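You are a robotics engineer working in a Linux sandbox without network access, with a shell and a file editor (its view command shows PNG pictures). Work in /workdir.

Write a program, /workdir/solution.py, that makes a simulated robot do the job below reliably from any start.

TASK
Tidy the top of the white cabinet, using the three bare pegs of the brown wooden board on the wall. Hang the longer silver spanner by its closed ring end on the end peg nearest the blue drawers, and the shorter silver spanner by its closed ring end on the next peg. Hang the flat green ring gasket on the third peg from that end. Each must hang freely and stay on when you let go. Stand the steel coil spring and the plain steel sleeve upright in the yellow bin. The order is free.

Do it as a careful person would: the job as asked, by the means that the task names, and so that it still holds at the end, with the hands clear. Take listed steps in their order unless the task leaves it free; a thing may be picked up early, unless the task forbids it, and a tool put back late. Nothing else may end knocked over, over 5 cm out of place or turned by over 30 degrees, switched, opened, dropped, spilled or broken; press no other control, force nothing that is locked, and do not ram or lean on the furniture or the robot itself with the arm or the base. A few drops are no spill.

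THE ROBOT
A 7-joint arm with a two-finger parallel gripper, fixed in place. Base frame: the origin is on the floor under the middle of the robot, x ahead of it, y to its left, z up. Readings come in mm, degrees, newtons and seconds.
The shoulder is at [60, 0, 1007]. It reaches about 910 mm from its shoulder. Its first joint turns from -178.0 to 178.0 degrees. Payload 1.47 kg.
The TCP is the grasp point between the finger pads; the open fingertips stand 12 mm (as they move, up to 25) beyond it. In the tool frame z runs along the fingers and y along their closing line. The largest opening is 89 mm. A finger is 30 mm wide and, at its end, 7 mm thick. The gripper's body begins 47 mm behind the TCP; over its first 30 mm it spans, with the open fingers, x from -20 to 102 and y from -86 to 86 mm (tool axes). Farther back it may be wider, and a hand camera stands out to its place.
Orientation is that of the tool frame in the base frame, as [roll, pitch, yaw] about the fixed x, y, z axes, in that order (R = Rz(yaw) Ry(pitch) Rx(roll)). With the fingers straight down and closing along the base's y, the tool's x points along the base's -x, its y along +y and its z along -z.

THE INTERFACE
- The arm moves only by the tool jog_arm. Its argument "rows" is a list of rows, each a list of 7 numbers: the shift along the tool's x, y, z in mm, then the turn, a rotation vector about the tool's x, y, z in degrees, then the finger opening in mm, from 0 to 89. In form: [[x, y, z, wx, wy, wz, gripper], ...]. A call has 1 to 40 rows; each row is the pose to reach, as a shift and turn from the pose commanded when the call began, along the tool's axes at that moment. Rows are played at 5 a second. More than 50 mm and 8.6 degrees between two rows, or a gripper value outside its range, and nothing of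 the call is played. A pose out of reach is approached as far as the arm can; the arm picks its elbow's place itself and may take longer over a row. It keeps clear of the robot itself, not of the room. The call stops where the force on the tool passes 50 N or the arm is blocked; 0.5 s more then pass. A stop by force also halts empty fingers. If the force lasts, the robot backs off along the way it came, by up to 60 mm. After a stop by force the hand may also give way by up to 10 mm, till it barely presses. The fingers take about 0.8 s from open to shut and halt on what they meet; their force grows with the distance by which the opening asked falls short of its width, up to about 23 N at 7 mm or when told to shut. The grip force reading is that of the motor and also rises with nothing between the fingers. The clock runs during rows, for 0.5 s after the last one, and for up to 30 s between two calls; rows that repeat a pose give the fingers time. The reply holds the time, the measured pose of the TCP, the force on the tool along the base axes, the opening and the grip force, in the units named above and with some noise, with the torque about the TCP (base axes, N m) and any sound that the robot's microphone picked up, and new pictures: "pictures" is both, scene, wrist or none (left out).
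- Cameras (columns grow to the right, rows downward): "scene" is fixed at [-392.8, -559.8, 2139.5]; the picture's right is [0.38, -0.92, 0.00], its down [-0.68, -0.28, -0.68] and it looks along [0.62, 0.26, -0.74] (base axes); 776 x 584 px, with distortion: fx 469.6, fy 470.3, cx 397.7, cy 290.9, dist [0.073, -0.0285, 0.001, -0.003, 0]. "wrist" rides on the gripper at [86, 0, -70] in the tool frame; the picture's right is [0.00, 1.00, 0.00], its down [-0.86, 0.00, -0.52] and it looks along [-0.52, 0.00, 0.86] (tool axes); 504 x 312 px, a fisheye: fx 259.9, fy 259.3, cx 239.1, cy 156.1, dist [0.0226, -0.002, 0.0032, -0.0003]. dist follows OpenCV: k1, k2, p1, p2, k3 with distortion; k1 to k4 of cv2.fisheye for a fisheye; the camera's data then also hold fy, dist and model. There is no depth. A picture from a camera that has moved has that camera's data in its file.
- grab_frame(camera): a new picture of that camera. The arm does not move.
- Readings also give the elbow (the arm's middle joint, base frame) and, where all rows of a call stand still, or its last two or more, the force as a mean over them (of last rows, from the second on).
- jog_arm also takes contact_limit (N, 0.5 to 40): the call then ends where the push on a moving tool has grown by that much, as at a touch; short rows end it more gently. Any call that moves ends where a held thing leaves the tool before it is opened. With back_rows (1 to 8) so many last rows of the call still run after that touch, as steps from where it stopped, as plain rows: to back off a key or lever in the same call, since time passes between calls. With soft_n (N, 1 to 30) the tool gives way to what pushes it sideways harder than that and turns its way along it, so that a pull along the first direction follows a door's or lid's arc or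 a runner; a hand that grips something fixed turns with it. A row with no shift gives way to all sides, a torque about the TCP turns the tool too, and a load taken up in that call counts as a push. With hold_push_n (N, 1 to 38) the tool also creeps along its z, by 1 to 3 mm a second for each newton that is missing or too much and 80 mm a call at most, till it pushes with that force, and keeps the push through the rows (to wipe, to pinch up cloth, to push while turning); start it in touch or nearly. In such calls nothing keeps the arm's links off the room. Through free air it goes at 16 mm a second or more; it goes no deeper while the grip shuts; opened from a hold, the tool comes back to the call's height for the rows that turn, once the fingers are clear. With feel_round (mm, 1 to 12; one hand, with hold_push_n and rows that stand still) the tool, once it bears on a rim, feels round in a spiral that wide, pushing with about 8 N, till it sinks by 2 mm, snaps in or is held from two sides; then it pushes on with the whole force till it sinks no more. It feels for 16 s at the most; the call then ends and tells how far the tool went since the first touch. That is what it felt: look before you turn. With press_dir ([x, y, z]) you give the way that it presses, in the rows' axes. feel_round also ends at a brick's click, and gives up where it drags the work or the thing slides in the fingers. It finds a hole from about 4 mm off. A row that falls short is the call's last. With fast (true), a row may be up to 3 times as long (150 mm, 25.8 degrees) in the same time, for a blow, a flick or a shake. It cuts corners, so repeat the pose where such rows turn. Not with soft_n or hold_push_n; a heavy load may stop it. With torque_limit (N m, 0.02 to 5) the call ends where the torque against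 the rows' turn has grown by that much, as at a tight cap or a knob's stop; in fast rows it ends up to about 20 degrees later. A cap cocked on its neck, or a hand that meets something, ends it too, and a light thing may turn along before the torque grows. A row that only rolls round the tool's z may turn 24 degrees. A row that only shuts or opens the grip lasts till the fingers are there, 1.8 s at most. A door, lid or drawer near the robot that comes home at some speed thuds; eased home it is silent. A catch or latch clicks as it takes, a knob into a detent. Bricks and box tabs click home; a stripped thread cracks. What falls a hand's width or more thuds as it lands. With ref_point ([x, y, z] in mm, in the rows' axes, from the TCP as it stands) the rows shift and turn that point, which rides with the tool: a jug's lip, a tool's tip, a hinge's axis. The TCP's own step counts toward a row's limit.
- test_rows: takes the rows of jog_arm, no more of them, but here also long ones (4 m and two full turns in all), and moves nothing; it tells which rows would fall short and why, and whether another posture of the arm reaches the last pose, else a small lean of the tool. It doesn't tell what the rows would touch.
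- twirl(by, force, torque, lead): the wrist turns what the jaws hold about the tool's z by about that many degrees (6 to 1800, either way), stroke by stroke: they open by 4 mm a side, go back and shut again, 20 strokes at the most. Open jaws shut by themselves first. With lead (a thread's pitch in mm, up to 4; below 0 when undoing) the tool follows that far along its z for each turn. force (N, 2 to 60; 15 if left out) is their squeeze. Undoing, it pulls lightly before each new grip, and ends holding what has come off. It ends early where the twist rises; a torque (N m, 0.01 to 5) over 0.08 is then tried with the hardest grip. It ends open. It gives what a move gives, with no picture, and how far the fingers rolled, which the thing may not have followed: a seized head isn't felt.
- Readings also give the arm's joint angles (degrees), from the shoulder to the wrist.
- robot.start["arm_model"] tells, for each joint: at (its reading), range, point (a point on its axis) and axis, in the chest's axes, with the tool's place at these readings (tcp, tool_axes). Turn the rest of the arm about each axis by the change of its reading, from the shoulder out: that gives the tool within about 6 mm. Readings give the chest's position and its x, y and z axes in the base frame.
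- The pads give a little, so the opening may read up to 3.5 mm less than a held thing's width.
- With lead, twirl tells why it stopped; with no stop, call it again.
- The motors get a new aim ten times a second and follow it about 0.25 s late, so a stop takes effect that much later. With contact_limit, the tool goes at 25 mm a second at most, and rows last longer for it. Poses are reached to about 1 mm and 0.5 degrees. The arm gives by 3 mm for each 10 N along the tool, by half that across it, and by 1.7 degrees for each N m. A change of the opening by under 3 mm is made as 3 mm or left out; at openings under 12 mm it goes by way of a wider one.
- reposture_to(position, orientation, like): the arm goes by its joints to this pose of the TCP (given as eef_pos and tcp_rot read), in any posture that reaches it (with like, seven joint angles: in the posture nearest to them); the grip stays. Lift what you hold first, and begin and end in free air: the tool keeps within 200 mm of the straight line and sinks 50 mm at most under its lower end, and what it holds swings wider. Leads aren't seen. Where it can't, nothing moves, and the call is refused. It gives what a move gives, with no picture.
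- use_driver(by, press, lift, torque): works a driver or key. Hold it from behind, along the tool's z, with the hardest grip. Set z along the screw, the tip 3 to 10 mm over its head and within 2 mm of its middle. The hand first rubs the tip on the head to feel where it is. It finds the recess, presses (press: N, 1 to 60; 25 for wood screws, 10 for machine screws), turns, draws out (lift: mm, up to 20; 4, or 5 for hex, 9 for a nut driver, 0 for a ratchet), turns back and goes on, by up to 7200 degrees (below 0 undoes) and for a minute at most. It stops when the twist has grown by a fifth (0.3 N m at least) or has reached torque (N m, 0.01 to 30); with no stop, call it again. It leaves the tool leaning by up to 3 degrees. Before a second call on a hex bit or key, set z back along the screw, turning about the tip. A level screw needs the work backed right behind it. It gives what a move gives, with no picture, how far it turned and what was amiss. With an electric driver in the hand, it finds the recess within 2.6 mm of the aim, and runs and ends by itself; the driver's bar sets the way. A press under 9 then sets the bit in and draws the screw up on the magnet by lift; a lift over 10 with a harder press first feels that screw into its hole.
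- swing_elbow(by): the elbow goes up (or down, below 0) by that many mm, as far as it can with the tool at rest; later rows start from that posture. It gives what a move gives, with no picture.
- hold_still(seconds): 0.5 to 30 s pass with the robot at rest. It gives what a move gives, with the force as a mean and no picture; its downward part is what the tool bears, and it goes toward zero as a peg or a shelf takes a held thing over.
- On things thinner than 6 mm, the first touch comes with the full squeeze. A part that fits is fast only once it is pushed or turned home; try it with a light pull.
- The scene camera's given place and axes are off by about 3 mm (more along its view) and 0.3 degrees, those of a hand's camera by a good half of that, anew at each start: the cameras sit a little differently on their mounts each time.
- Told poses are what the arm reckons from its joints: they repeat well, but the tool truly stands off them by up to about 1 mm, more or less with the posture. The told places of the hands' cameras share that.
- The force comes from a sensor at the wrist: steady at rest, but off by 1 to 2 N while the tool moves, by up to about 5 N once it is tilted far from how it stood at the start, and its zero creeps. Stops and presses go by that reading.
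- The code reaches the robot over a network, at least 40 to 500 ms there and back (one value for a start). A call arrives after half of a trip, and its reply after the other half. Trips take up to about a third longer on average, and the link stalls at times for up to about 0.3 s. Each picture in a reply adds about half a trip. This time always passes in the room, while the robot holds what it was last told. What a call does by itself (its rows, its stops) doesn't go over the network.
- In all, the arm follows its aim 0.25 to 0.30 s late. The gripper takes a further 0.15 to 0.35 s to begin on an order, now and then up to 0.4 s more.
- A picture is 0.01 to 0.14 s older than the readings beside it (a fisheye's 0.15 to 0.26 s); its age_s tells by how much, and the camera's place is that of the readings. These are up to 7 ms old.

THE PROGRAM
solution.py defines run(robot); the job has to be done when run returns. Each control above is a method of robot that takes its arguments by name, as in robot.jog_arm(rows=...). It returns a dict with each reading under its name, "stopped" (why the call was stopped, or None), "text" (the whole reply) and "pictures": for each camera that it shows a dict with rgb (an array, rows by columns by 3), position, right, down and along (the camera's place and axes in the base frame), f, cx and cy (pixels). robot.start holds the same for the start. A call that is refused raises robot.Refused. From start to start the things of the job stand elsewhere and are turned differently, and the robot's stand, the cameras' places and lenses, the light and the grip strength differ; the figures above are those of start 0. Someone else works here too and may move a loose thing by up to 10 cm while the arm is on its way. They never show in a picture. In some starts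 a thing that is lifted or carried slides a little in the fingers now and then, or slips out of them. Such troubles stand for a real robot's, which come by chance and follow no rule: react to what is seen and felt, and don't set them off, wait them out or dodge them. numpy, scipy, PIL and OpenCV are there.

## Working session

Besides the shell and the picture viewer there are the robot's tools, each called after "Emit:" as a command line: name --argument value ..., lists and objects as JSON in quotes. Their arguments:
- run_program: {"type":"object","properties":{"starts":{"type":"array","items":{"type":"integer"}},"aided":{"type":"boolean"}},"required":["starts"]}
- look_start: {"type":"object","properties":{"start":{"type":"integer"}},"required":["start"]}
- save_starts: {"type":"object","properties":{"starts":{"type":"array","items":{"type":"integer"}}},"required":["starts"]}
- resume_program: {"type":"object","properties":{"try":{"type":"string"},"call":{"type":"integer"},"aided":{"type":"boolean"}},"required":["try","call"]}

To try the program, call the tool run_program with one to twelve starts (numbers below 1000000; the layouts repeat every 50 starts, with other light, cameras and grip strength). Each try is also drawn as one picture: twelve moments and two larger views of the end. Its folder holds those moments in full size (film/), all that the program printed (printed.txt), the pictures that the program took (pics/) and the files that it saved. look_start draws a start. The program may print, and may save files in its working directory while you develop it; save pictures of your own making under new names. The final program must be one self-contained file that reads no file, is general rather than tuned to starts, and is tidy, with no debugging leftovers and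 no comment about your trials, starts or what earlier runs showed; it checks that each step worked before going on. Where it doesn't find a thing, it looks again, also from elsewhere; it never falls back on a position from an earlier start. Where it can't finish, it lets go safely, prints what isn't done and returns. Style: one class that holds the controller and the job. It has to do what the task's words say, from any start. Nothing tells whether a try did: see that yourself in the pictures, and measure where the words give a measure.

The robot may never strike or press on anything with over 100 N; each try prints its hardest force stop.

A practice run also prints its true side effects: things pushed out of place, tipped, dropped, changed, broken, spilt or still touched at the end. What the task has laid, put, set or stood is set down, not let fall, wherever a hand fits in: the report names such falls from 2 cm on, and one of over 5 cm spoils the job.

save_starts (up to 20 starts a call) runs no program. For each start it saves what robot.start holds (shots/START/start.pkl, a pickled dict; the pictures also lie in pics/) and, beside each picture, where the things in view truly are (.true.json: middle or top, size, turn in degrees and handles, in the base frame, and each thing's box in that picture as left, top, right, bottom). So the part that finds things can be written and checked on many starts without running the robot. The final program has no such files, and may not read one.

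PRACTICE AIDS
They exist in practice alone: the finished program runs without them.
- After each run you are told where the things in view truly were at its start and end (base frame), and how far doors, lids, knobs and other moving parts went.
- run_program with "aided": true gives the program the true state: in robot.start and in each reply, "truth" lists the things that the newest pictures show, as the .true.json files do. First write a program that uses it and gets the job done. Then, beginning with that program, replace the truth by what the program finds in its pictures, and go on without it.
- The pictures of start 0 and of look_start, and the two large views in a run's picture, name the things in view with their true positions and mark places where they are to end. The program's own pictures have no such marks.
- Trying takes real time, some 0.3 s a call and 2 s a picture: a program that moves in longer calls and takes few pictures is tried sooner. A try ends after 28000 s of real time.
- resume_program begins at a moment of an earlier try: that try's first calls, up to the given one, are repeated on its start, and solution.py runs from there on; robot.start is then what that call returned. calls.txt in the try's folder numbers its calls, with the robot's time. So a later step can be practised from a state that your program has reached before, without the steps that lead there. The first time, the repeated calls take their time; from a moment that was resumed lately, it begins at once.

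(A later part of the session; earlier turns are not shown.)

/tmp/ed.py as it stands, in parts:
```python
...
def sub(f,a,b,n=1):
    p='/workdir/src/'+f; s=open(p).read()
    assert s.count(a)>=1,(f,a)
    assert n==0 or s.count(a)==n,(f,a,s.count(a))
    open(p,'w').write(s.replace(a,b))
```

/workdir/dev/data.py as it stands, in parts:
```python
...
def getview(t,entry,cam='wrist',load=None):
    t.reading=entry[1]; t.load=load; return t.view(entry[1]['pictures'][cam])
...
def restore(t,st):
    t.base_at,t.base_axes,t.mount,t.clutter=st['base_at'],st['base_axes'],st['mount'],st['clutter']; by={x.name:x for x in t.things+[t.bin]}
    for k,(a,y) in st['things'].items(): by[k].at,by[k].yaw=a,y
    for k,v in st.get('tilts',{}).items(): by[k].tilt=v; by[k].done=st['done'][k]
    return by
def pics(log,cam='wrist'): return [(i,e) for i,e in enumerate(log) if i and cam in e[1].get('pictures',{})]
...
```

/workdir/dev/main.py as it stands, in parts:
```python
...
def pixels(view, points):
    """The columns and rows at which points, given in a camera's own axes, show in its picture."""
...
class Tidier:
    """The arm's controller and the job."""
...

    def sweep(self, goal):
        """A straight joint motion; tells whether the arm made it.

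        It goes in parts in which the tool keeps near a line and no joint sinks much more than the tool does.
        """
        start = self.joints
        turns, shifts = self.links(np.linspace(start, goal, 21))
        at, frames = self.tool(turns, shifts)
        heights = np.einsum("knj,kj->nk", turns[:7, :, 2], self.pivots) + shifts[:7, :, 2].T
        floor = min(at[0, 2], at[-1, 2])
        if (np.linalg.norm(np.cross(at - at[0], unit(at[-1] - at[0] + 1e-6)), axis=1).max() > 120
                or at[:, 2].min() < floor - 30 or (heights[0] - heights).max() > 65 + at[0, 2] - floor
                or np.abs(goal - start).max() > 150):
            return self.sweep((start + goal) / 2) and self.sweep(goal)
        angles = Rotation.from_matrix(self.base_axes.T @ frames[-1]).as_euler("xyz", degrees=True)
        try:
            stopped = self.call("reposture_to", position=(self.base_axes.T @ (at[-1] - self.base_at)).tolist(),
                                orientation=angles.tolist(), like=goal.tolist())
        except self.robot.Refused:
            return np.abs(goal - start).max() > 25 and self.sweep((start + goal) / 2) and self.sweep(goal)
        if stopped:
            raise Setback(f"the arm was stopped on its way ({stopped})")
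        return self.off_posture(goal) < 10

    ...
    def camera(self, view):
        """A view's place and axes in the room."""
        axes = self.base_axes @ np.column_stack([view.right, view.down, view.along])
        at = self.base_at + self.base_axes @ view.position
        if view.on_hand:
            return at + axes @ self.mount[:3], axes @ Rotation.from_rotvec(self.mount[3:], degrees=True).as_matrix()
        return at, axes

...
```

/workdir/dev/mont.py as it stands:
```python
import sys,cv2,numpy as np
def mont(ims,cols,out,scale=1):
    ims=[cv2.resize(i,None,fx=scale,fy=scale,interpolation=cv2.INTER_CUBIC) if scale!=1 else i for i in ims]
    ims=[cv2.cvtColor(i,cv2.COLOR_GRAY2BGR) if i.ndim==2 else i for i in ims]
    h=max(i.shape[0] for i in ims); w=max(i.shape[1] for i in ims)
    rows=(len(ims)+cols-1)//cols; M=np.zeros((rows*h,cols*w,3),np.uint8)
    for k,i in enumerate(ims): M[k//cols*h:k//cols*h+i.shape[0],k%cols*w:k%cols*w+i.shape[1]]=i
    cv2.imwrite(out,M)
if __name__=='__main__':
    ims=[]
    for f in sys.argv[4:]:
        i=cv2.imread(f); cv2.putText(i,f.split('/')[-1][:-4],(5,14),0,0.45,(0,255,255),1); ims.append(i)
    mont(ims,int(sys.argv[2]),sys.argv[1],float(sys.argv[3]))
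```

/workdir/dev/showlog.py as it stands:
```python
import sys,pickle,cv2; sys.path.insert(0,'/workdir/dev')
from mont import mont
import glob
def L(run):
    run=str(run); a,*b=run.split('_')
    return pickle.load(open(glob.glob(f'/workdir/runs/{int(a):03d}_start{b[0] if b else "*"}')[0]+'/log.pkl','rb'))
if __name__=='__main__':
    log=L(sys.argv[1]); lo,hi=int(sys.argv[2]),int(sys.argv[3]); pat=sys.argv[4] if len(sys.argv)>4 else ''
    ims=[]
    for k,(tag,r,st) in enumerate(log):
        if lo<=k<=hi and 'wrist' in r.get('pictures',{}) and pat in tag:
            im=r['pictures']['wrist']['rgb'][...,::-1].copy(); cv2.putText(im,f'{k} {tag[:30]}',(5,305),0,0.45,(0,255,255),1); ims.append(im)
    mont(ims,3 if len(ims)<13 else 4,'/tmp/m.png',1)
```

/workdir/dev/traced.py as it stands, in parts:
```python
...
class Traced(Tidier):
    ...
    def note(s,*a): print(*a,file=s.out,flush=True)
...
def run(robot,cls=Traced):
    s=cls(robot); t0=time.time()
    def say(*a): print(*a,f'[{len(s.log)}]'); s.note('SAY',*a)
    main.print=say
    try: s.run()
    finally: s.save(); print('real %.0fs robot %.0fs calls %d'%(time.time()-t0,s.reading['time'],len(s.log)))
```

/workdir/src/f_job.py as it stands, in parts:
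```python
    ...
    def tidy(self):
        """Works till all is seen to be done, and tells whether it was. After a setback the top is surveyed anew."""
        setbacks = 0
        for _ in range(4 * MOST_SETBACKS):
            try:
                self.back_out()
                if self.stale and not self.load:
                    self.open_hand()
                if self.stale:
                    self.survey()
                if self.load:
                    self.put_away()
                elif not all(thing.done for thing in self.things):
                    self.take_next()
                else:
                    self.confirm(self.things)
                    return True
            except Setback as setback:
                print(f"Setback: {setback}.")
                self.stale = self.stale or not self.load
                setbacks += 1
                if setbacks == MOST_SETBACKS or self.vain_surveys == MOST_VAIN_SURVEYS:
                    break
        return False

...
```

```bash
cd /workdir; python - <<'E'
exec(open('/tmp/ed.py').read())
p='/workdir/src/b_vision.py'; s=open(p).read(); open(p,'w').write(s[1:])
sub('f_job.py','''            except Setback as setback:
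                print(f"Setback: {setback}.")
''','''            except (Setback, self.robot.Refused) as setback:
                print(f"Setback: {setback}.")
''',2)
sub('f_job.py','''        except Setback as setback:
            print(f"Setback: {setback}.")
            finished = False
''','''        except (Setback, self.robot.Refused) as setback:
            print(f"Setback: {setback}.")
            finished = False
''')
p='/workdir/dev/traced.py'; s=open(p).read()
s=s.replace("    def say(*a): print(*a,f'[{len(s.log)}]'); s.note('SAY',*a)\n","    def say(*a):\n        print(*a,f'[{len(s.log)}]'); s.note('SAY',*a)\n        if time.time()-t0>3300: raise RuntimeError('too long')\n")
open(p,'w').write(s)
E
python dev/off.py; printf "import sys; sys.path.insert(0,'/workdir/dev')\nfrom traced import run\n" > solution.py; tail -8 dev/traced.py
```

```text
def run(robot,cls=Traced):
    s=cls(robot); t0=time.time()
    def say(*a):
        print(*a,f'[{len(s.log)}]'); s.note('SAY',*a)
        if time.time()-t0>3300: raise RuntimeError('too long')
    main.print=say
    try: s.run()
    finally: s.save(); print('real %.0fs robot %.0fs calls %d'%(time.time()-t0,s.reading['time'],len(s.log)))
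```

Emit:
run_program --starts '[50,52,54,57,59,61,72,78]' --aided true

```text
start 50: the program ran to its end; ended at 352 s after 202 calls; force stops 0; side effects: none; picture: runs/030_start50/film.png
truly, at the start (base frame, mm): twenty-two millimeter ring spanner middle [351.0, -463.0, 903.0], turned -34.0 degrees; seal ring board sixth peg top [756.0, 13.0, 1404.0], turned -135.0 degrees; fourteen millimeter ring spanner middle [198.0, -468.0, 903.0], turned 140.0 degrees; seal ring board fifth peg top [664.0, 105.0, 1404.0], turned -135.0 degrees; ring gasket middle [50.0, -513.0, 901.0], turned -41.0 degrees; seal ring board fourth peg top [572.0, 197.0, 1404.0], turned -135.0 degrees; seal spring middle [253.0, -841.0, 925.0], turned 80.0 degrees; yellow parts bin middle [196.0, -715.0, 935.0], turned 130.0 degrees; sleeve for shrinking middle [308.0, -586.0, 935.0], turned -101.0 degrees; o-ring middle [481.0, 290.0, 1379.0], turned 135.0 degrees; o-ring middle [492.0, 301.0, 1379.0], turned 135.0 degrees; o-ring middle [389.0, 382.0, 1379.0], turned 135.0 degrees; o-ring middle [400.0, 393.0, 1379.0], turned 135.0 degrees
truly, at the end (base frame, mm): twenty-two millimeter ring spanner middle [757.0, 14.0, 1267.0], turned -109.0 degrees; seal ring board sixth peg top [756.0, 13.0, 1404.0], turned -135.0 degrees; fourteen millimeter ring spanner middle [665.0, 107.0, 1311.0], turned 153.0 degrees; seal ring board fifth peg top [664.0, 105.0, 1404.0], turned -135.0 degrees; ring gasket middle [570.0, 196.0, 1370.0], turned -22.0 degrees; seal ring board fourth peg top [572.0, 197.0, 1404.0], turned -135.0 degrees; seal spring middle [195.0, -754.0, 929.0], turned 97.0 degrees; yellow parts bin middle [196.0, -715.0, 935.0], turned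 130.0 degrees; sleeve for shrinking middle [159.0, -711.0, 939.0], turned -86.0 degrees; o-ring middle [481.0, 290.0, 1379.0], turned 135.0 degrees; o-ring middle [492.0, 301.0, 1379.0], turned 135.0 degrees; o-ring middle [389.0, 382.0, 1379.0], turned 135.0 degrees; o-ring middle [400.0, 393.0, 1379.0], turned 135.0 degrees
truly, parts that move: o-ring drawer bank number nineteen drawer slides from 0 (shut) to 158 (open) mm: 0 at the start, 0 to 0 on the way, 0 at the end; o-ring drawer bank number thirty-two drawer slides from 0 (shut) to 158 (open) mm: 0 at the start, 0 to 0 on the way, 0 at the end; o-ring drawer bank number thirty-three drawer slides from 0 (shut) to 158 (open) mm: 0 at the start, 0 to 0 on the way, 0 at the end; o-ring drawer bank number twenty-six drawer slides from 0 (shut) to 158 (open) mm: 0 at the start, 0 to 0 on the way, 0 at the end; o-ring drawer bank number thirty-one drawer slides from 0 (shut) to 158 (open) mm: 0 at the start, 0 to 0 on the way, 0 at the end; o-ring drawer bank number twenty-seven drawer slides from 0 (shut) to 158 (open) mm: 0 at the start, 0 to 0 on the way, 0 at the end; o-ring drawer bank number twenty-five drawer slides from 0 (shut) to 158 (open) mm: 0 at the start, 0 to 0 on the way, 0 at the end; o-ring drawer bank number twenty drawer slides from 0 (shut) to 158 (open) mm: 0 at the start, 0 to 0 on the way, 0 at the end
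All is done. [203]
real 532s robot 352s calls 203

start 52: the program ran to its end; ended at 386 s after 228 calls; force stops 0; side effects: none; picture: runs/030_start52/film.png
truly, at the start (base frame, mm): twenty-two millimeter ring spanner middle [424.0, -299.0, 903.0], turned -56.0 degrees; seal ring board sixth peg top [827.0, 155.0, 1404.0], turned -135.0 degrees; fourteen millimeter ring spanner middle [322.0, -350.0, 903.0], turned -45.0 degrees; seal ring board fifth peg top [735.0, 247.0, 1404.0], turned -135.0 degrees; ring gasket middle [151.0, -361.0, 901.0], turned 6.0 degrees; seal ring board fourth peg top [643.0, 339.0, 1404.0], turned -135.0 degrees; seal spring middle [465.0, -619.0, 925.0], turned 63.0 degrees; yellow parts bin middle [236.0, -594.0, 935.0], turned 48.0 degrees; sleeve for shrinking middle [332.0, -506.0, 935.0], turned 96.0 degrees; o-ring middle [552.0, 432.0, 1379.0], turned 135.0 degrees; o-ring middle [563.0, 443.0, 1379.0], turned 135.0 degrees
truly, at the end (base frame, mm): twenty-two millimeter ring spanner middle [828.0, 156.0, 1267.0], turned -50.0 degrees; seal ring board sixth peg top [827.0, 155.0, 1404.0], turned -135.0 degrees; fourteen millimeter ring spanner middle [736.0, 248.0, 1311.0], turned 56.0 degrees; seal ring board fifth peg top [735.0, 247.0, 1404.0], turned -135.0 degrees; ring gasket middle [640.0, 335.0, 1370.0], turned 134.0 degrees; seal ring board fourth peg top [643.0, 339.0, 1404.0], turned -135.0 degrees; seal spring middle [214.0, -574.0, 929.0], turned 55.0 degrees; yellow parts bin middle [236.0, -594.0, 935.0], turned 48.0 degrees; sleeve for shrinking middle [282.0, -637.0, 939.0], turned 102.0 degrees; o-ring middle [552.0, 432.0, 1379.0], turned 135.0 degrees; o-ring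 middle [563.0, 443.0, 1379.0], turned 135.0 degrees; o-ring middle [460.0, 523.0, 1379.0], turned 135.0 degrees; o-ring middle [471.0, 535.0, 1379.0], turned 135.0 degrees
truly, parts that move: o-ring drawer bank number nineteen drawer slides from 0 (shut) to 158 (open) mm: 0 at the start, 0 to 0 on the way, 0 at the end; o-ring drawer bank number thirteen drawer slides from 0 (shut) to 158 (open) mm: 0 at the start, 0 to 0 on the way, 0 at the end; o-ring drawer bank number thirty-two drawer slides from 0 (shut) to 158 (open) mm: 0 at the start, 0 to 0 on the way, 0 at the end; o-ring drawer bank number thirty-three drawer slides from 0 (shut) to 158 (open) mm: 0 at the start, 0 to 0 on the way, 0 at the end; o-ring drawer bank number twenty-six drawer slides from 0 (shut) to 158 (open) mm: 0 at the start, 0 to 0 on the way, 0 at the end; o-ring drawer bank number thirty-one drawer slides from 0 (shut) to 158 (open) mm: 0 at the start, 0 to 0 on the way, 0 at the end; o-ring drawer bank number twenty-seven drawer slides from 0 (shut) to 158 (open) mm: 0 at the start, 0 to 0 on the way, 0 at the end; o-ring drawer bank number twenty-five drawer slides from 0 (shut) to 158 (open) mm: 0 at the start, 0 to 0 on the way, 0 at the end
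All is done. [229]
real 562s robot 386s calls 229

start 54: the program ran to its end; ended at 437 s after 214 calls; force stops 0; side effects: none; picture: runs/030_start54/film.png
truly, at the start (base frame, mm): twenty-two millimeter ring spanner middle [362.0, -220.0, 903.0], turned 0.0 degrees; seal ring board sixth peg top [375.0, 394.0, 1404.0], turned -90.0 degrees; fourteen millimeter ring spanner middle [287.0, -341.0, 903.0], turned -1.0 degrees; seal ring board fifth peg top [245.0, 394.0, 1404.0], turned -90.0 degrees; ring gasket middle [303.0, -474.0, 901.0], turned 6.0 degrees; seal ring board fourth peg top [115.0, 394.0, 1404.0], turned -90.0 degrees; seal spring middle [381.0, -285.0, 925.0], turned 91.0 degrees; yellow parts bin middle [639.0, -555.0, 935.0], turned 92.0 degrees; sleeve for shrinking middle [579.0, -328.0, 935.0], turned -76.0 degrees; o-ring drawer bank number thirty-one drawer middle [583.0, -112.0, 1251.0], slid to 0.0 (shut 0.0, open 158.0); o-ring drawer bank number twenty-five drawer middle [583.0, -112.0, 1346.0], slid to 0.0 (shut 0.0, open 158.0); o-ring drawer bank number nineteen drawer middle [583.0, -112.0, 1441.0], slid to 0.0 (shut 0.0, open 158.0); o-ring drawer bank number thirty-two drawer middle [583.0, -267.0, 1251.0], slid to 0.0 (shut 0.0, open 158.0); o-ring drawer bank number twenty-six drawer middle [583.0, -267.0, 1346.0], slid to 0.0 (shut 0.0, open 158.0); o-ring drawer bank number thirteen drawer middle [583.0, -112.0, 1536.0], slid to 0.0 (shut 0.0, open 158.0); o-ring drawer bank number twenty drawer middle [583.0, -267.0, 1441.0], slid to 0.0 (shut 0.0, open 158.0)
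truly, at the end (base frame, mm): twenty-two millimeter ring spanner middle [375.0, 396.0, 1267.0], turned -59.0 degrees; seal ring board sixth peg top [375.0, 394.0, 1404.0], turned -90.0 degrees; fourteen millimeter ring spanner middle [245.0, 396.0, 1311.0], turned 64.0 degrees; seal ring board fifth peg top [245.0, 394.0, 1404.0], turned -90.0 degrees; ring gasket middle [116.0, 388.0, 1370.0], turned 122.0 degrees; seal ring board fourth peg top [115.0, 394.0, 1404.0], turned -90.0 degrees; seal spring middle [614.0, -555.0, 929.0], turned 123.0 degrees; yellow parts bin middle [638.0, -555.0, 935.0], turned 92.0 degrees; sleeve for shrinking middle [673.0, -554.0, 939.0], turned -62.0 degrees; o-ring middle [-15.0, 395.0, 1379.0], turned -180.0 degrees; o-ring middle [-15.0, 411.0, 1379.0], turned 180.0 degrees; o-ring middle [-145.0, 395.0, 1379.0], turned -180.0 degrees; o-ring middle [-145.0, 411.0, 1379.0], turned 180.0 degrees
truly, parts that move: o-ring drawer bank number thirty-one drawer slides from 0 (shut) to 158 (open) mm: 0 at the start, 0 to 0 on the way, 0 at the end; o-ring drawer bank number twenty-five drawer slides from 0 (shut) to 158 (open) mm: 0 at the start, 0 to 0 on the way, 0 at the end; o-ring drawer bank number nineteen drawer slides from 0 (shut) to 158 (open) mm: 0 at the start, 0 to 0 on the way, 0 at the end; o-ring drawer bank number thirty-two drawer slides from 0 (shut) to 158 (open) mm: 0 at the start, 0 to 0 on the way, 0 at the end; o-ring drawer bank number twenty-six drawer slides from 0 (shut) to 158 (open) mm: 0 at the start, 0 to 0 on the way, 0 at the end; o-ring drawer bank number thirteen drawer slides from 0 (shut) to 158 (open) mm: 0 at the start, 0 to 0 on the way, 0 at the end; o-ring drawer bank number twenty drawer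 slides from 0 (shut) to 158 (open) mm: 0 at the start, 0 to 0 on the way, 0 at the end; o-ring drawer bank number thirty-three drawer slides from 0 (shut) to 158 (open) mm: 0 at the start, 0 to 0 on the way, 0 at the end
All is done. [215]
real 716s robot 437s calls 215

start 57: the program ran to its end; ended at 676 s after 343 calls; force stops 0; side effects: spring tipped; picture: runs/030_start57/film.png
truly, at the start (base frame, mm): twenty-two millimeter ring spanner middle [421.0, -363.0, 903.0], turned -36.0 degrees; seal ring board sixth peg top [827.0, 84.0, 1404.0], turned -135.0 degrees; fourteen millimeter ring spanner middle [263.0, -406.0, 903.0], turned 134.0 degrees; seal ring board fifth peg top [735.0, 176.0, 1404.0], turned -135.0 degrees; ring gasket middle [155.0, -462.0, 901.0], turned -98.0 degrees; seal ring board fourth peg top [643.0, 268.0, 1404.0], turned -135.0 degrees; seal spring middle [450.0, -698.0, 925.0], turned 151.0 degrees; yellow parts bin middle [58.0, -768.0, 935.0], turned -170.0 degrees; sleeve for shrinking middle [377.0, -530.0, 935.0], turned 84.0 degrees
truly, at the end (base frame, mm): twenty-two millimeter ring spanner middle [827.0, 84.0, 1267.0], turned -118.0 degrees; seal ring board sixth peg top [827.0, 84.0, 1404.0], turned -135.0 degrees; fourteen millimeter ring spanner middle [736.0, 178.0, 1311.0], turned 148.0 degrees; seal ring board fifth peg top [735.0, 176.0, 1404.0], turned -135.0 degrees; ring gasket middle [641.0, 267.0, 1370.0], turned -47.0 degrees; seal ring board fourth peg top [643.0, 268.0, 1404.0], turned -135.0 degrees; seal spring middle [48.0, -706.0, 929.0], turned -130.0 degrees; yellow parts bin middle [58.0, -768.0, 935.0], turned -170.0 degrees; sleeve for shrinking middle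 [62.0, -796.0, 939.0], turned -105.0 degrees; o-ring middle [552.0, 361.0, 1379.0], turned 135.0 degrees; o-ring middle [563.0, 372.0, 1379.0], turned 135.0 degrees; o-ring middle [460.0, 453.0, 1379.0], turned 135.0 degrees; o-ring middle [471.0, 464.0, 1379.0], turned 135.0 degrees
truly, parts that move: o-ring drawer bank number thirty-one drawer slides from 0 (shut) to 158 (open) mm: 0 at the start, 0 to 0 on the way, 0 at the end; o-ring drawer bank number thirty-two drawer slides from 0 (shut) to 158 (open) mm: 0 at the start, 0 to 0 on the way, 0 at the end; o-ring drawer bank number twenty-five drawer slides from 0 (shut) to 158 (open) mm: 0 at the start, 0 to 0 on the way, 0 at the end; o-ring drawer bank number twenty-six drawer slides from 0 (shut) to 158 (open) mm: 0 at the start, 0 to 0 on the way, 0 at the end; o-ring drawer bank number thirty-three drawer slides from 0 (shut) to 158 (open) mm: 0 at the start, 0 to 0 on the way, 0 at the end; o-ring drawer bank number nineteen drawer slides from 0 (shut) to 158 (open) mm: 0 at the start, 0 to 0 on the way, 0 at the end; o-ring drawer bank number twenty drawer slides from 0 (shut) to 158 (open) mm: 0 at the start, 0 to 0 on the way, 0 at the end; o-ring drawer bank number twenty-seven drawer slides from 0 (shut) to 158 (open) mm: 0 at the start, 0 to 0 on the way, 0 at the end
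Setback: the sleeve left the fingers. [155]
Setback: the coil spring left the fingers. [247]
Setback: the coil spring left the fingers. [283]
All is done. [344]
real 1103s robot 676s calls 344

start 59: the program ran to its end; ended at 479 s after 228 calls; force stops 0; side effects: none; picture: runs/030_start59/film.png
truly, at the start (base frame, mm): twenty-two millimeter ring spanner middle [427.0, -341.0, 903.0], turned -45.0 degrees; seal ring board sixth peg top [827.0, 84.0, 1404.0], turned -135.0 degrees; fourteen millimeter ring spanner middle [307.0, -376.0, 903.0], turned 124.0 degrees; seal ring board fifth peg top [735.0, 176.0, 1404.0], turned -135.0 degrees; ring gasket middle [192.0, -457.0, 901.0], turned -78.0 degrees; seal ring board fourth peg top [643.0, 268.0, 1404.0], turned -135.0 degrees; seal spring middle [417.0, -584.0, 925.0], turned -61.0 degrees; yellow parts bin middle [329.0, -762.0, 935.0], turned 144.0 degrees; sleeve for shrinking middle [633.0, -535.0, 935.0], turned 138.0 degrees; o-ring middle [552.0, 361.0, 1379.0], turned 135.0 degrees; o-ring middle [563.0, 372.0, 1379.0], turned 135.0 degrees
truly, at the end (base frame, mm): twenty-two millimeter ring spanner middle [829.0, 86.0, 1267.0], turned 22.0 degrees; seal ring board sixth peg top [827.0, 84.0, 1404.0], turned -135.0 degrees; fourteen millimeter ring spanner middle [736.0, 178.0, 1311.0], turned -74.0 degrees; seal ring board fifth peg top [735.0, 176.0, 1404.0], turned -135.0 degrees; ring gasket middle [641.0, 266.0, 1374.0], turned -45.0 degrees; seal ring board fourth peg top [643.0, 268.0, 1404.0], turned -135.0 degrees; seal spring middle [373.0, -752.0, 929.0], turned -50.0 degrees; yellow parts bin middle [329.0, -762.0, 935.0], turned 143.0 degrees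; sleeve for shrinking middle [315.0, -786.0, 939.0], turned 115.0 degrees; o-ring middle [552.0, 361.0, 1379.0], turned 135.0 degrees; o-ring middle [563.0, 372.0, 1379.0], turned 135.0 degrees; o-ring middle [460.0, 453.0, 1379.0], turned 135.0 degrees; o-ring middle [471.0, 464.0, 1379.0], turned 135.0 degrees
truly, parts that move: o-ring drawer bank number nineteen drawer slides from 0 (shut) to 158 (open) mm: 0 at the start, 0 to 0 on the way, 0 at the end; o-ring drawer bank number thirteen drawer slides from 0 (shut) to 158 (open) mm: 0 at the start, 0 to 0 on the way, 0 at the end; o-ring drawer bank number thirty-two drawer slides from 0 (shut) to 158 (open) mm: 0 at the start, 0 to 0 on the way, 0 at the end; o-ring drawer bank number thirty-one drawer slides from 0 (shut) to 158 (open) mm: 0 at the start, 0 to 0 on the way, 0 at the end; o-ring drawer bank number twenty-six drawer slides from 0 (shut) to 158 (open) mm: 0 at the start, 0 to 0 on the way, 0 at the end; o-ring drawer bank number twenty-five drawer slides from 0 (shut) to 158 (open) mm: 0 at the start, 0 to 0 on the way, 0 at the end; o-ring drawer bank number thirty-three drawer slides from 0 (shut) to 158 (open) mm: 0 at the start, 0 to 0 on the way, 0 at the end; o-ring drawer bank number twenty drawer slides from 0 (shut) to 158 (open) mm: 0 at the start, 0 to 0 on the way, 0 at the end
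Setback: the sleeve is not seen where it was. [173]
All is done. [229]
real 695s robot 478s calls 229

start 61: the program ran to its end; ended at 914 s after 394 calls; force stops 0; side effects: none; picture: runs/030_start61/film.png
truly, at the start (base frame, mm): twenty-two millimeter ring spanner middle [415.0, -354.0, 903.0], turned -45.0 degrees; seal ring board sixth peg top [827.0, 84.0, 1404.0], turned -135.0 degrees; fourteen millimeter ring spanner middle [282.0, -445.0, 903.0], turned -133.0 degrees; seal ring board fifth peg top [735.0, 176.0, 1404.0], turned -135.0 degrees; ring gasket middle [179.0, -429.0, 901.0], turned -135.0 degrees; seal ring board fourth peg top [643.0, 268.0, 1404.0], turned -135.0 degrees; seal spring middle [491.0, -639.0, 925.0], turned -104.0 degrees; yellow parts bin middle [356.0, -741.0, 935.0], turned 117.0 degrees; sleeve for shrinking middle [529.0, -554.0, 935.0], turned 76.0 degrees; o-ring middle [552.0, 361.0, 1379.0], turned 135.0 degrees
truly, at the end (base frame, mm): twenty-two millimeter ring spanner middle [829.0, 86.0, 1267.0], turned -83.0 degrees; seal ring board sixth peg top [827.0, 84.0, 1404.0], turned -135.0 degrees; fourteen millimeter ring spanner middle [737.0, 178.0, 1311.0], turned -49.0 degrees; seal ring board fifth peg top [735.0, 176.0, 1404.0], turned -135.0 degrees; ring gasket middle [642.0, 268.0, 1374.0], turned -47.0 degrees; seal ring board fourth peg top [643.0, 268.0, 1404.0], turned -135.0 degrees; seal spring middle [427.0, -739.0, 929.0], turned 150.0 degrees; yellow parts bin middle [356.0, -741.0, 935.0], turned 116.0 degrees; sleeve for shrinking middle [337.0, -753.0, 939.0], turned 72.0 degrees; o-ring middle [552.0, 361.0, 1379.0], turned 135.0 degrees; o-ring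 middle [563.0, 372.0, 1379.0], turned 135.0 degrees; o-ring middle [460.0, 453.0, 1379.0], turned 135.0 degrees; o-ring middle [471.0, 464.0, 1379.0], turned 135.0 degrees
truly, parts that move: o-ring drawer bank number nineteen drawer slides from 0 (shut) to 158 (open) mm: 0 at the start, 0 to 0 on the way, 0 at the end; o-ring drawer bank number thirty-one drawer slides from 0 (shut) to 158 (open) mm: 0 at the start, 0 to 0 on the way, 0 at the end; o-ring drawer bank number thirty-two drawer slides from 0 (shut) to 158 (open) mm: 0 at the start, 0 to 0 on the way, 0 at the end; o-ring drawer bank number twenty-five drawer slides from 0 (shut) to 158 (open) mm: 0 at the start, 0 to 0 on the way, 0 at the end; o-ring drawer bank number twenty-six drawer slides from 0 (shut) to 158 (open) mm: 0 at the start, 0 to 0 on the way, 0 at the end; o-ring drawer bank number thirty-three drawer slides from 0 (shut) to 158 (open) mm: 0 at the start, 0 to 0 on the way, 0 at the end; o-ring drawer bank number twenty drawer slides from 0 (shut) to 158 (open) mm: 0 at the start, 0 to 0 on the way, 0 at the end; o-ring drawer bank number twenty-seven drawer slides from 0 (shut) to 158 (open) mm: 0 at the start, 0 to 0 on the way, 0 at the end
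Setback: the shorter spanner left the fingers. [82]
Setback: the coil spring left the fingers. [191]
Setback: the coil spring left the fingers. [223]
Setback: the coil spring is not seen where it was. [275]
Setback: the coil spring can't be taken. [294]
All is done. [395]
real 1367s robot 913s calls 395

start 72: the program ran to its end; ended at 375 s after 216 calls; force stops 0; side effects: none; picture: runs/030_start72/film.png
truly, at the start (base frame, mm): twenty-two millimeter ring spanner middle [351.0, -417.0, 903.0], turned -45.0 degrees; seal ring board sixth peg top [756.0, 13.0, 1404.0], turned -135.0 degrees; fourteen millimeter ring spanner middle [251.0, -459.0, 903.0], turned -45.0 degrees; seal ring board fifth peg top [664.0, 105.0, 1404.0], turned -135.0 degrees; ring gasket middle [111.0, -524.0, 901.0], turned 52.0 degrees; seal ring board fourth peg top [572.0, 197.0, 1404.0], turned -135.0 degrees; seal spring middle [150.0, -752.0, 925.0], turned -151.0 degrees; yellow parts bin middle [5.0, -830.0, 935.0], turned 16.0 degrees; sleeve for shrinking middle [247.0, -780.0, 935.0], turned -69.0 degrees; o-ring middle [481.0, 290.0, 1379.0], turned 135.0 degrees; o-ring middle [492.0, 301.0, 1379.0], turned 135.0 degrees
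truly, at the end (base frame, mm): twenty-two millimeter ring spanner middle [758.0, 15.0, 1267.0], turned -56.0 degrees; seal ring board sixth peg top [756.0, 13.0, 1404.0], turned -135.0 degrees; fourteen millimeter ring spanner middle [666.0, 108.0, 1311.0], turned 89.0 degrees; seal ring board fifth peg top [664.0, 105.0, 1404.0], turned -135.0 degrees; ring gasket middle [570.0, 196.0, 1374.0], turned 134.0 degrees; seal ring board fourth peg top [572.0, 197.0, 1404.0], turned -135.0 degrees; seal spring middle [-2.0, -807.0, 929.0], turned -148.0 degrees; yellow parts bin middle [5.0, -830.0, 935.0], turned 16.0 degrees; sleeve for shrinking middle [23.0, -892.0, 939.0], turned -105.0 degrees; o-ring middle [481.0, 290.0, 1379.0], turned 135.0 degrees; o-ring middle [492.0, 301.0, 1379.0], turned 135.0 degrees; o-ring middle [389.0, 382.0, 1379.0], turned 135.0 degrees; o-ring middle [400.0, 393.0, 1379.0], turned 135.0 degrees
truly, parts that move: o-ring drawer bank number nineteen drawer slides from 0 (shut) to 158 (open) mm: 0 at the start, 0 to 0 on the way, 0 at the end; o-ring drawer bank number twenty-five drawer slides from 0 (shut) to 158 (open) mm: 0 at the start, 0 to 0 on the way, 0 at the end; o-ring drawer bank number thirty-one drawer slides from 0 (shut) to 158 (open) mm: 0 at the start, 0 to 0 on the way, 0 at the end; o-ring drawer bank number thirty-two drawer slides from 0 (shut) to 158 (open) mm: 0 at the start, 0 to 0 on the way, 0 at the end; o-ring drawer bank number twenty-six drawer slides from 0 (shut) to 158 (open) mm: 0 at the start, 0 to 0 on the way, 0 at the end; o-ring drawer bank number twenty drawer slides from 0 (shut) to 158 (open) mm: 0 at the start, 0 to 0 on the way, 0 at the end; o-ring drawer bank number thirty-three drawer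 slides from 0 (shut) to 158 (open) mm: 0 at the start, 0 to 0 on the way, 0 at the end; o-ring drawer bank number twenty-seven drawer slides from 0 (shut) to 158 (open) mm: 0 at the start, 0 to 0 on the way, 0 at the end
All is done. [217]
real 553s robot 374s calls 217

start 78: the program ran to its end; ended at 466 s after 242 calls; force stops 0; side effects: none; picture: runs/030_start78/film.png
truly, at the start (base frame, mm): twenty-two millimeter ring spanner middle [585.0, -33.0, 903.0], turned 177.0 degrees; seal ring board sixth peg top [525.0, 544.0, 1404.0], turned -90.0 degrees; fourteen millimeter ring spanner middle [502.0, -140.0, 903.0], turned 0.0 degrees; seal ring board fifth peg top [395.0, 544.0, 1404.0], turned -90.0 degrees; ring gasket middle [470.0, -266.0, 901.0], turned 93.0 degrees; seal ring board fourth peg top [265.0, 544.0, 1404.0], turned -90.0 degrees; seal spring middle [609.0, -206.0, 925.0], turned 135.0 degrees; yellow parts bin middle [734.0, -402.0, 935.0], turned 147.0 degrees; sleeve for shrinking middle [827.0, -110.0, 935.0], turned 32.0 degrees; o-ring drawer bank number thirty-one drawer middle [733.0, 38.0, 1251.0], slid to 0.0 (shut 0.0, open 158.0); o-ring drawer bank number twenty-five drawer middle [733.0, 38.0, 1346.0], slid to 0.0 (shut 0.0, open 158.0); o-ring drawer bank number thirty-two drawer middle [733.0, -117.0, 1251.0], slid to 0.0 (shut 0.0, open 158.0); o-ring drawer bank number nineteen drawer middle [733.0, 38.0, 1441.0], slid to 0.0 (shut 0.0, open 158.0); o-ring drawer bank number twenty-six drawer middle [733.0, -117.0, 1346.0], slid to 0.0 (shut 0.0, open 158.0); o-ring drawer bank number twenty drawer middle [733.0, -117.0, 1441.0], slid to 0.0 (shut 0.0, open 158.0); o-ring drawer bank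 number thirteen drawer middle [733.0, 38.0, 1536.0], slid to 0.0 (shut 0.0, open 158.0)
truly, at the end (base frame, mm): twenty-two millimeter ring spanner middle [525.0, 547.0, 1267.0], turned -97.0 degrees; seal ring board sixth peg top [525.0, 544.0, 1404.0], turned -90.0 degrees; fourteen millimeter ring spanner middle [395.0, 545.0, 1311.0], turned -168.0 degrees; seal ring board fifth peg top [395.0, 544.0, 1404.0], turned -90.0 degrees; ring gasket middle [264.0, 543.0, 1373.0], turned 178.0 degrees; seal ring board fourth peg top [265.0, 544.0, 1404.0], turned -90.0 degrees; seal spring middle [775.0, -388.0, 929.0], turned 107.0 degrees; yellow parts bin middle [734.0, -402.0, 935.0], turned 147.0 degrees; sleeve for shrinking middle [721.0, -423.0, 939.0], turned 68.0 degrees; o-ring middle [135.0, 545.0, 1379.0], turned -180.0 degrees; o-ring middle [135.0, 561.0, 1379.0], turned 180.0 degrees; o-ring middle [5.0, 545.0, 1379.0], turned -180.0 degrees; o-ring middle [5.0, 561.0, 1379.0], turned 180.0 degrees
truly, parts that move: o-ring drawer bank number thirty-one drawer slides from 0 (shut) to 158 (open) mm: 0 at the start, 0 to 0 on the way, 0 at the end; o-ring drawer bank number twenty-five drawer slides from 0 (shut) to 158 (open) mm: 0 at the start, 0 to 0 on the way, 0 at the end; o-ring drawer bank number thirty-two drawer slides from 0 (shut) to 158 (open) mm: 0 at the start, 0 to 0 on the way, 0 at the end; o-ring drawer bank number nineteen drawer slides from 0 (shut) to 158 (open) mm: 0 at the start, 0 to 0 on the way, 0 at the end; o-ring drawer bank number twenty-six drawer slides from 0 (shut) to 158 (open) mm: 0 at the start, 0 to 0 on the way, 0 at the end; o-ring drawer bank number twenty drawer slides from 0 (shut) to 158 (open) mm: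 0 at the start, 0 to 0 on the way, 0 at the end; o-ring drawer bank number thirteen drawer slides from 0 (shut) to 158 (open) mm: 0 at the start, 0 to 0 on the way, 0 at the end; o-ring drawer bank number thirty-three drawer slides from 0 (shut) to 158 (open) mm: 0 at the start, 0 to 0 on the way, 0 at the end
All is done. [243]
real 634s robot 466s calls 243
```

```bash
cd /workdir; for s in 57 61; do echo == $s; grep -E "locate .* spring|slide|SAY|PLAN|TRUTH|left the tool" runs/030_start$s/calls.log | grep -v "see_around" | cut -c1-200 | sed -n '/PLAN coil\|PLAN sleeve/,$p' | head -60; done
```

```text
== 57
PLAN sleeve tilt 29  cost 4 merit 32 
154 take>back_out>jog jog 15 t 304.9 at [  82.4 -784.9 1024.2] q [-60   2   0 117   0  32   0] F [-0.2, -0.3, 0.2] w 30.7 stopped in row 9: the held thing left the tool; the commanded pose is now the 
SAY Setback: the sleeve left the fingers.
   TRUTH moved sleeve [377.0, -530.0, 935.0] [400.0, -482.0, 924.0] tilt 94
   locate survey>search spring 7 0.37 [ 286.5 -859.5  900. ] 0 tilt 0/0 err [ 1.5 -0.   0. ]
PLAN sleeve tilt 22f LYING cost 4 merit 25 park
   TRUTH moved sleeve [400.0, -482.0, 924.0] [366.0, -418.0, 935.0] tilt 0
PLAN sleeve tilt 29  cost 4 merit 32 
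   slide true [-0.9 -0.3 -0.2] tilt 0
   slide true [-0.1  0.1  0.5] tilt 0
   slide true [-0.6  0.6  0.5] tilt 0
PLAN coil spring tilt 40  cost 5 merit 25 park
246 take>back_out>jog jog 27 t 508.8 at [  96.2 -805.1 1030.2] q [-65   1   4 123  -1  16   1] F [0.8, 0.2, -0.3] w 31.1 stopped in row 25: the held thing left the tool; the commanded pose is now the 
SAY Setback: the coil spring left the fingers.
   TRUTH moved spring [450.0, -698.0, 925.0] [390.0, -571.0, 922.0] tilt 90
   locate survey>search spring 5 0.22 [ 152.2 -803.5  900. ] 0 tilt 0/90 err [-0.2  8.8  3. ]
   locate survey>search spring 5 0.35 [ 128.2 -813.   921.5] 1 tilt 90/90 err [ 0.7 -0.1 -0.5] 1
PLAN coil spring tilt 120f LYING cost 14 merit 18 park
282 park>set_down>travel>get_to>sweep>sweep rep 0 t 579.5 at [ -47.2 -791.9 1076.2] q [-105  -31   33  135   38   45  149] F [1.0, -1.6, -1.4] w 24.1 the held thing left the tool; the commanded pose i
SAY Setback: the coil spring left the fingers.
   TRUTH moved spring [390.0, -571.0, 922.0] [300.0, -441.0, 925.0] tilt 180
   locate survey>search spring 5 0.42 [  -2.2 -784.2  900. ] 0 tilt 0/180 err [ 0.4 -0.4  0. ]
PLAN coil spring tilt 12  cost 4 merit 32 
   slide true [-2.8  0.3  0.4] tilt 180
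   slide true [-3.8 -0.   0.2] tilt 179
   slide true [-2.9  0.1 -0.3] tilt 180
   locate stand_in_bin>confirm>seen_done spring 1 0.45 [    5.9 -1151.1   904. ] -46 tilt 0/180 err [-0.8 -1.7  0. ]
   locate confirm>seen_done spring 1 0.45 [    5.3 -1150.5   904. ] -46 tilt 0/180 err [-1.3 -1.1  0. ]
SAY All is done.
== 61
PLAN coil spring tilt 45  cost 9 merit 15 
190 take>back_out>jog jog 28 t 416.8 at [ 244.7 -798.4  986. ] q [-57  33  -6  83  52  36 -71] F [0.1, -0.4, -0.2] w 20.8 stopped in row 5: the held thing left the tool; the commanded pose is now the 
SAY Setback: the coil spring left the fingers.
   locate survey>search spring 5 0.38 [ 271. -788.  900.] 0 tilt 0/0 err [1.5 1.3 0. ]
PLAN coil spring tilt 45  cost 13 merit 15 park
222 take>back_out>jog jog 27 t 498.6 at [ 216.6 -806.1 1008.3] q [-69  27   8  90  43  33 -68] F [0.1, -0.5, -0.1] w 24.8 stopped in row 8: the held thing left the tool; the commanded pose is now the 
SAY Setback: the coil spring left the fingers.
   TRUTH moved spring [489.0, -636.0, 925.0] [546.0, -691.0, 921.0] tilt 90
   locate survey>search spring 5 0.28 [ 331.  -784.5  900. ] 0 tilt 0/90 err [-17.3   3.4   4. ]
   locate survey>search spring 5 0.36 [ 340.6 -812.   921.5] 75 tilt 90/90 err [-1.3  0.1  0.5] -6
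PLAN sleeve tilt 50  cost 6 merit 12 
   slide true [ 0.4  0.  -0.1] tilt 0
   slide true [ 0.  -0.1 -0.4] tilt 0
   slide true [ 0.5  0.2 -1.3] tilt 1
PLAN coil spring tilt 90e LYING cost 19 merit -8 park
SAY Setback: the coil spring is not seen where it was.
   locate survey>search spring 5 0.28 [ 330.8 -789.   900. ] 0 tilt 0/90 err [-17.9  -1.3   4. ]
   locate survey>search spring 5 0.35 [ 343.7 -812.8  921.5] 79 tilt 90/90 err [-0.1 -0.6  0.5] -2
SAY Setback: the coil spring can't be taken.
   locate survey>search spring 5 0.25 [ 329.5 -788.   900. ] 0 tilt 0/90 err [-18.6   0.2   4. ]
   locate survey>search spring 5 0.34 [ 340.7 -810.9  921.5] 75 tilt 90/90 err [-0.8  1.5  0.5] -6
PLAN coil spring tilt 90e LYING cost 19 merit -12 park
   TRUTH moved spring [546.0, -691.0, 921.0] [258.0, -379.0, 922.0] tilt 90
   locate park>see_again spring 1 0.36 [ -99.8 -763.5  921.5] -20 tilt 90/90 err [-0.1 -1.2 -0.5] -2
PLAN coil spring tilt 65 LYING cost 0 merit -9 park
   TRUTH moved spring [258.0, -379.0, 922.0] [277.0, -383.0, 925.0] tilt 0
   locate park>see_again spring 1 0.39 [ -59.8 -760.   900. ] -16 tilt 0/0 err [0.1 0.1 0. ]
PLAN coil spring tilt 45  cost 13 merit -1 
   slide true [-0.7  0.2  0.2] tilt 1
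   slide true [-1.5 -0.   0.1] tilt 0
   slide true [-0.3 -0.3 -0.7] tilt 1
   locate stand_in_bin>confirm>seen_done spring 1 0.44 [ 297.9 -904.4  904. ] 11 tilt 0/0 err [0.2 1.9 0. ]
   locate confirm>seen_done spring 1 0.44 [ 297.9 -904.4  904. ] 11 tilt 0/0 err [0.2 1.9 0. ]
SAY All is done.
```

```bash
cd /workdir; cat > /tmp/crop.py <<'E'
import sys; sys.path.insert(0,'/workdir/dev')
from data import *
from showlog import L
log=L('30_57'); t=Tidier(Record(start=log[0][1])); ims=[]
for k,e in pics(log):
    x=[x for x in e[1].get('truth',[]) if x['name']=='seal spring']
    if not x: continue
    restore(t,e[2]); v=getview(t,e); eye,cam=t.camera(v); c=t.base_at+t.base_axes@np.array(x[0]['centre'])
    d=np.linalg.norm(c-eye)
    if d>215: continue
    u,w=pixels(v,(c-eye)@cam); r=int(260*42/d)
    if not(20<u<484 and 20<w<292): continue
    im=cv2.copyMakeBorder(v.rgb[...,::-1],150,150,150,150,0)[int(w)+150-r:int(w)+150+r,int(u)+150-r:int(u)+150+r]
    im=cv2.resize(np.clip(im*1.5,0,255).astype(np.uint8),(250,250),interpolation=cv2.INTER_CUBIC); cv2.putText(im,f"{k} t{x[0]['tilt']} y{x[0]['yaw']}",(3,14),0,0.5,(0,255,255),1); ims.append(im)
print(len(ims)); mont(ims[:20],5,'/tmp/m.png',1)
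E
python /tmp/crop.py
```

```text
10
```

View /tmp/m.png

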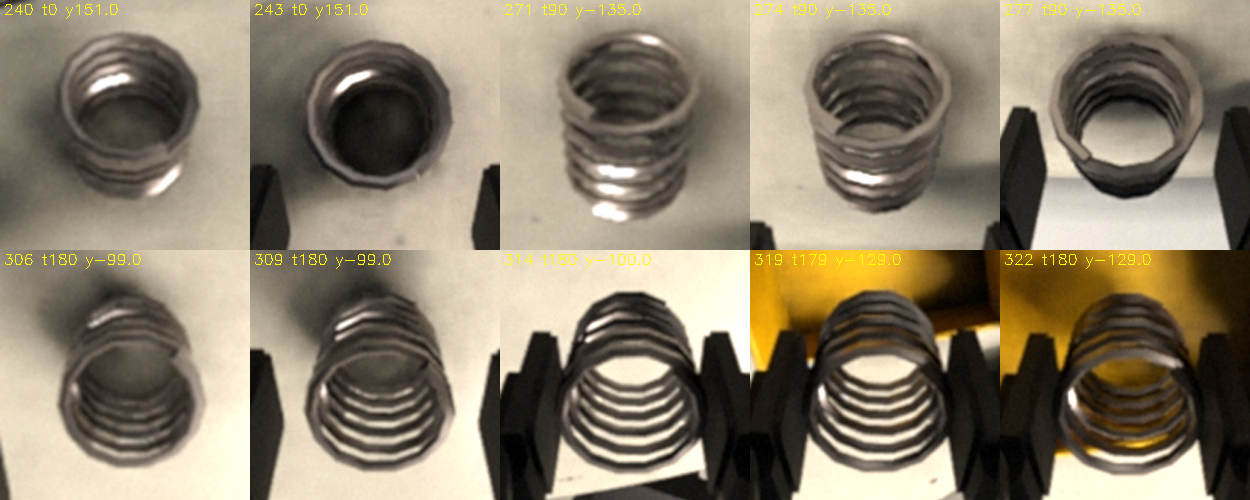

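```bash
cd /workdir; python - <<'E'
exec(open('/tmp/ed.py').read())
sub('c_motion.py','''    def sweep(self, goal):
        """A straight joint motion; tells whether the arm made it.

        It goes in parts in which the tool keeps near a line and no joint sinks much more than the tool does.
        """
        start = self.joints
''','''    def sweep(self, goal, depth=7):
        """A straight joint motion; tells whether the arm made it.

        It goes in parts in which the tool keeps near a line and no joint sinks much more than the tool does.
        """
        def in_halves():
            return depth > 0 and self.sweep((start + goal) / 2, depth - 1) and self.sweep(goal, depth - 1)

        start = self.joints
''')
sub('c_motion.py','''            return self.sweep((start + goal) / 2) and self.sweep(goal)
''','''            return in_halves()
''')
sub('c_motion.py','''            return np.abs(goal - start).max() > 25 and self.sweep((start + goal) / 2) and self.sweep(goal)
''','''            return np.abs(goal - start).max() > 25 and in_halves()
''')
E
python dev/off.py; cat runs/030_*/calls.log runs/02[0-2]_*/calls.log | grep -oE "(sweep>)*sweep " | sort | uniq -c; cp dev/main.py solution.py; python - <<'E'
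import ast,re
src=open('/workdir/solution.py').read(); tree=ast.parse(src)
names=[n.name for n in ast.walk(tree) if isinstance(n,ast.FunctionDef)]+[t.id for n in tree.body if isinstance(n,ast.Assign) for x in n.targets for t in ast.walk(x) if isinstance(t,ast.Name)]
print('unused:',[n for n in set(names) if len(re.findall(r'\b'+n+r'\b',src))<2])
print(len(src.splitlines()),max(map(len,src.splitlines())), re.findall(r'.*(?:truth|open\(|pickle|debug|TODO).*',src))
E
```

```text
   1479 sweep 
    688 sweep>sweep 
    161 sweep>sweep>sweep 
    191 sweep>sweep>sweep>sweep 
      8 sweep>sweep>sweep>sweep>sweep 
unused: ['__init__']
1664 120 []
```

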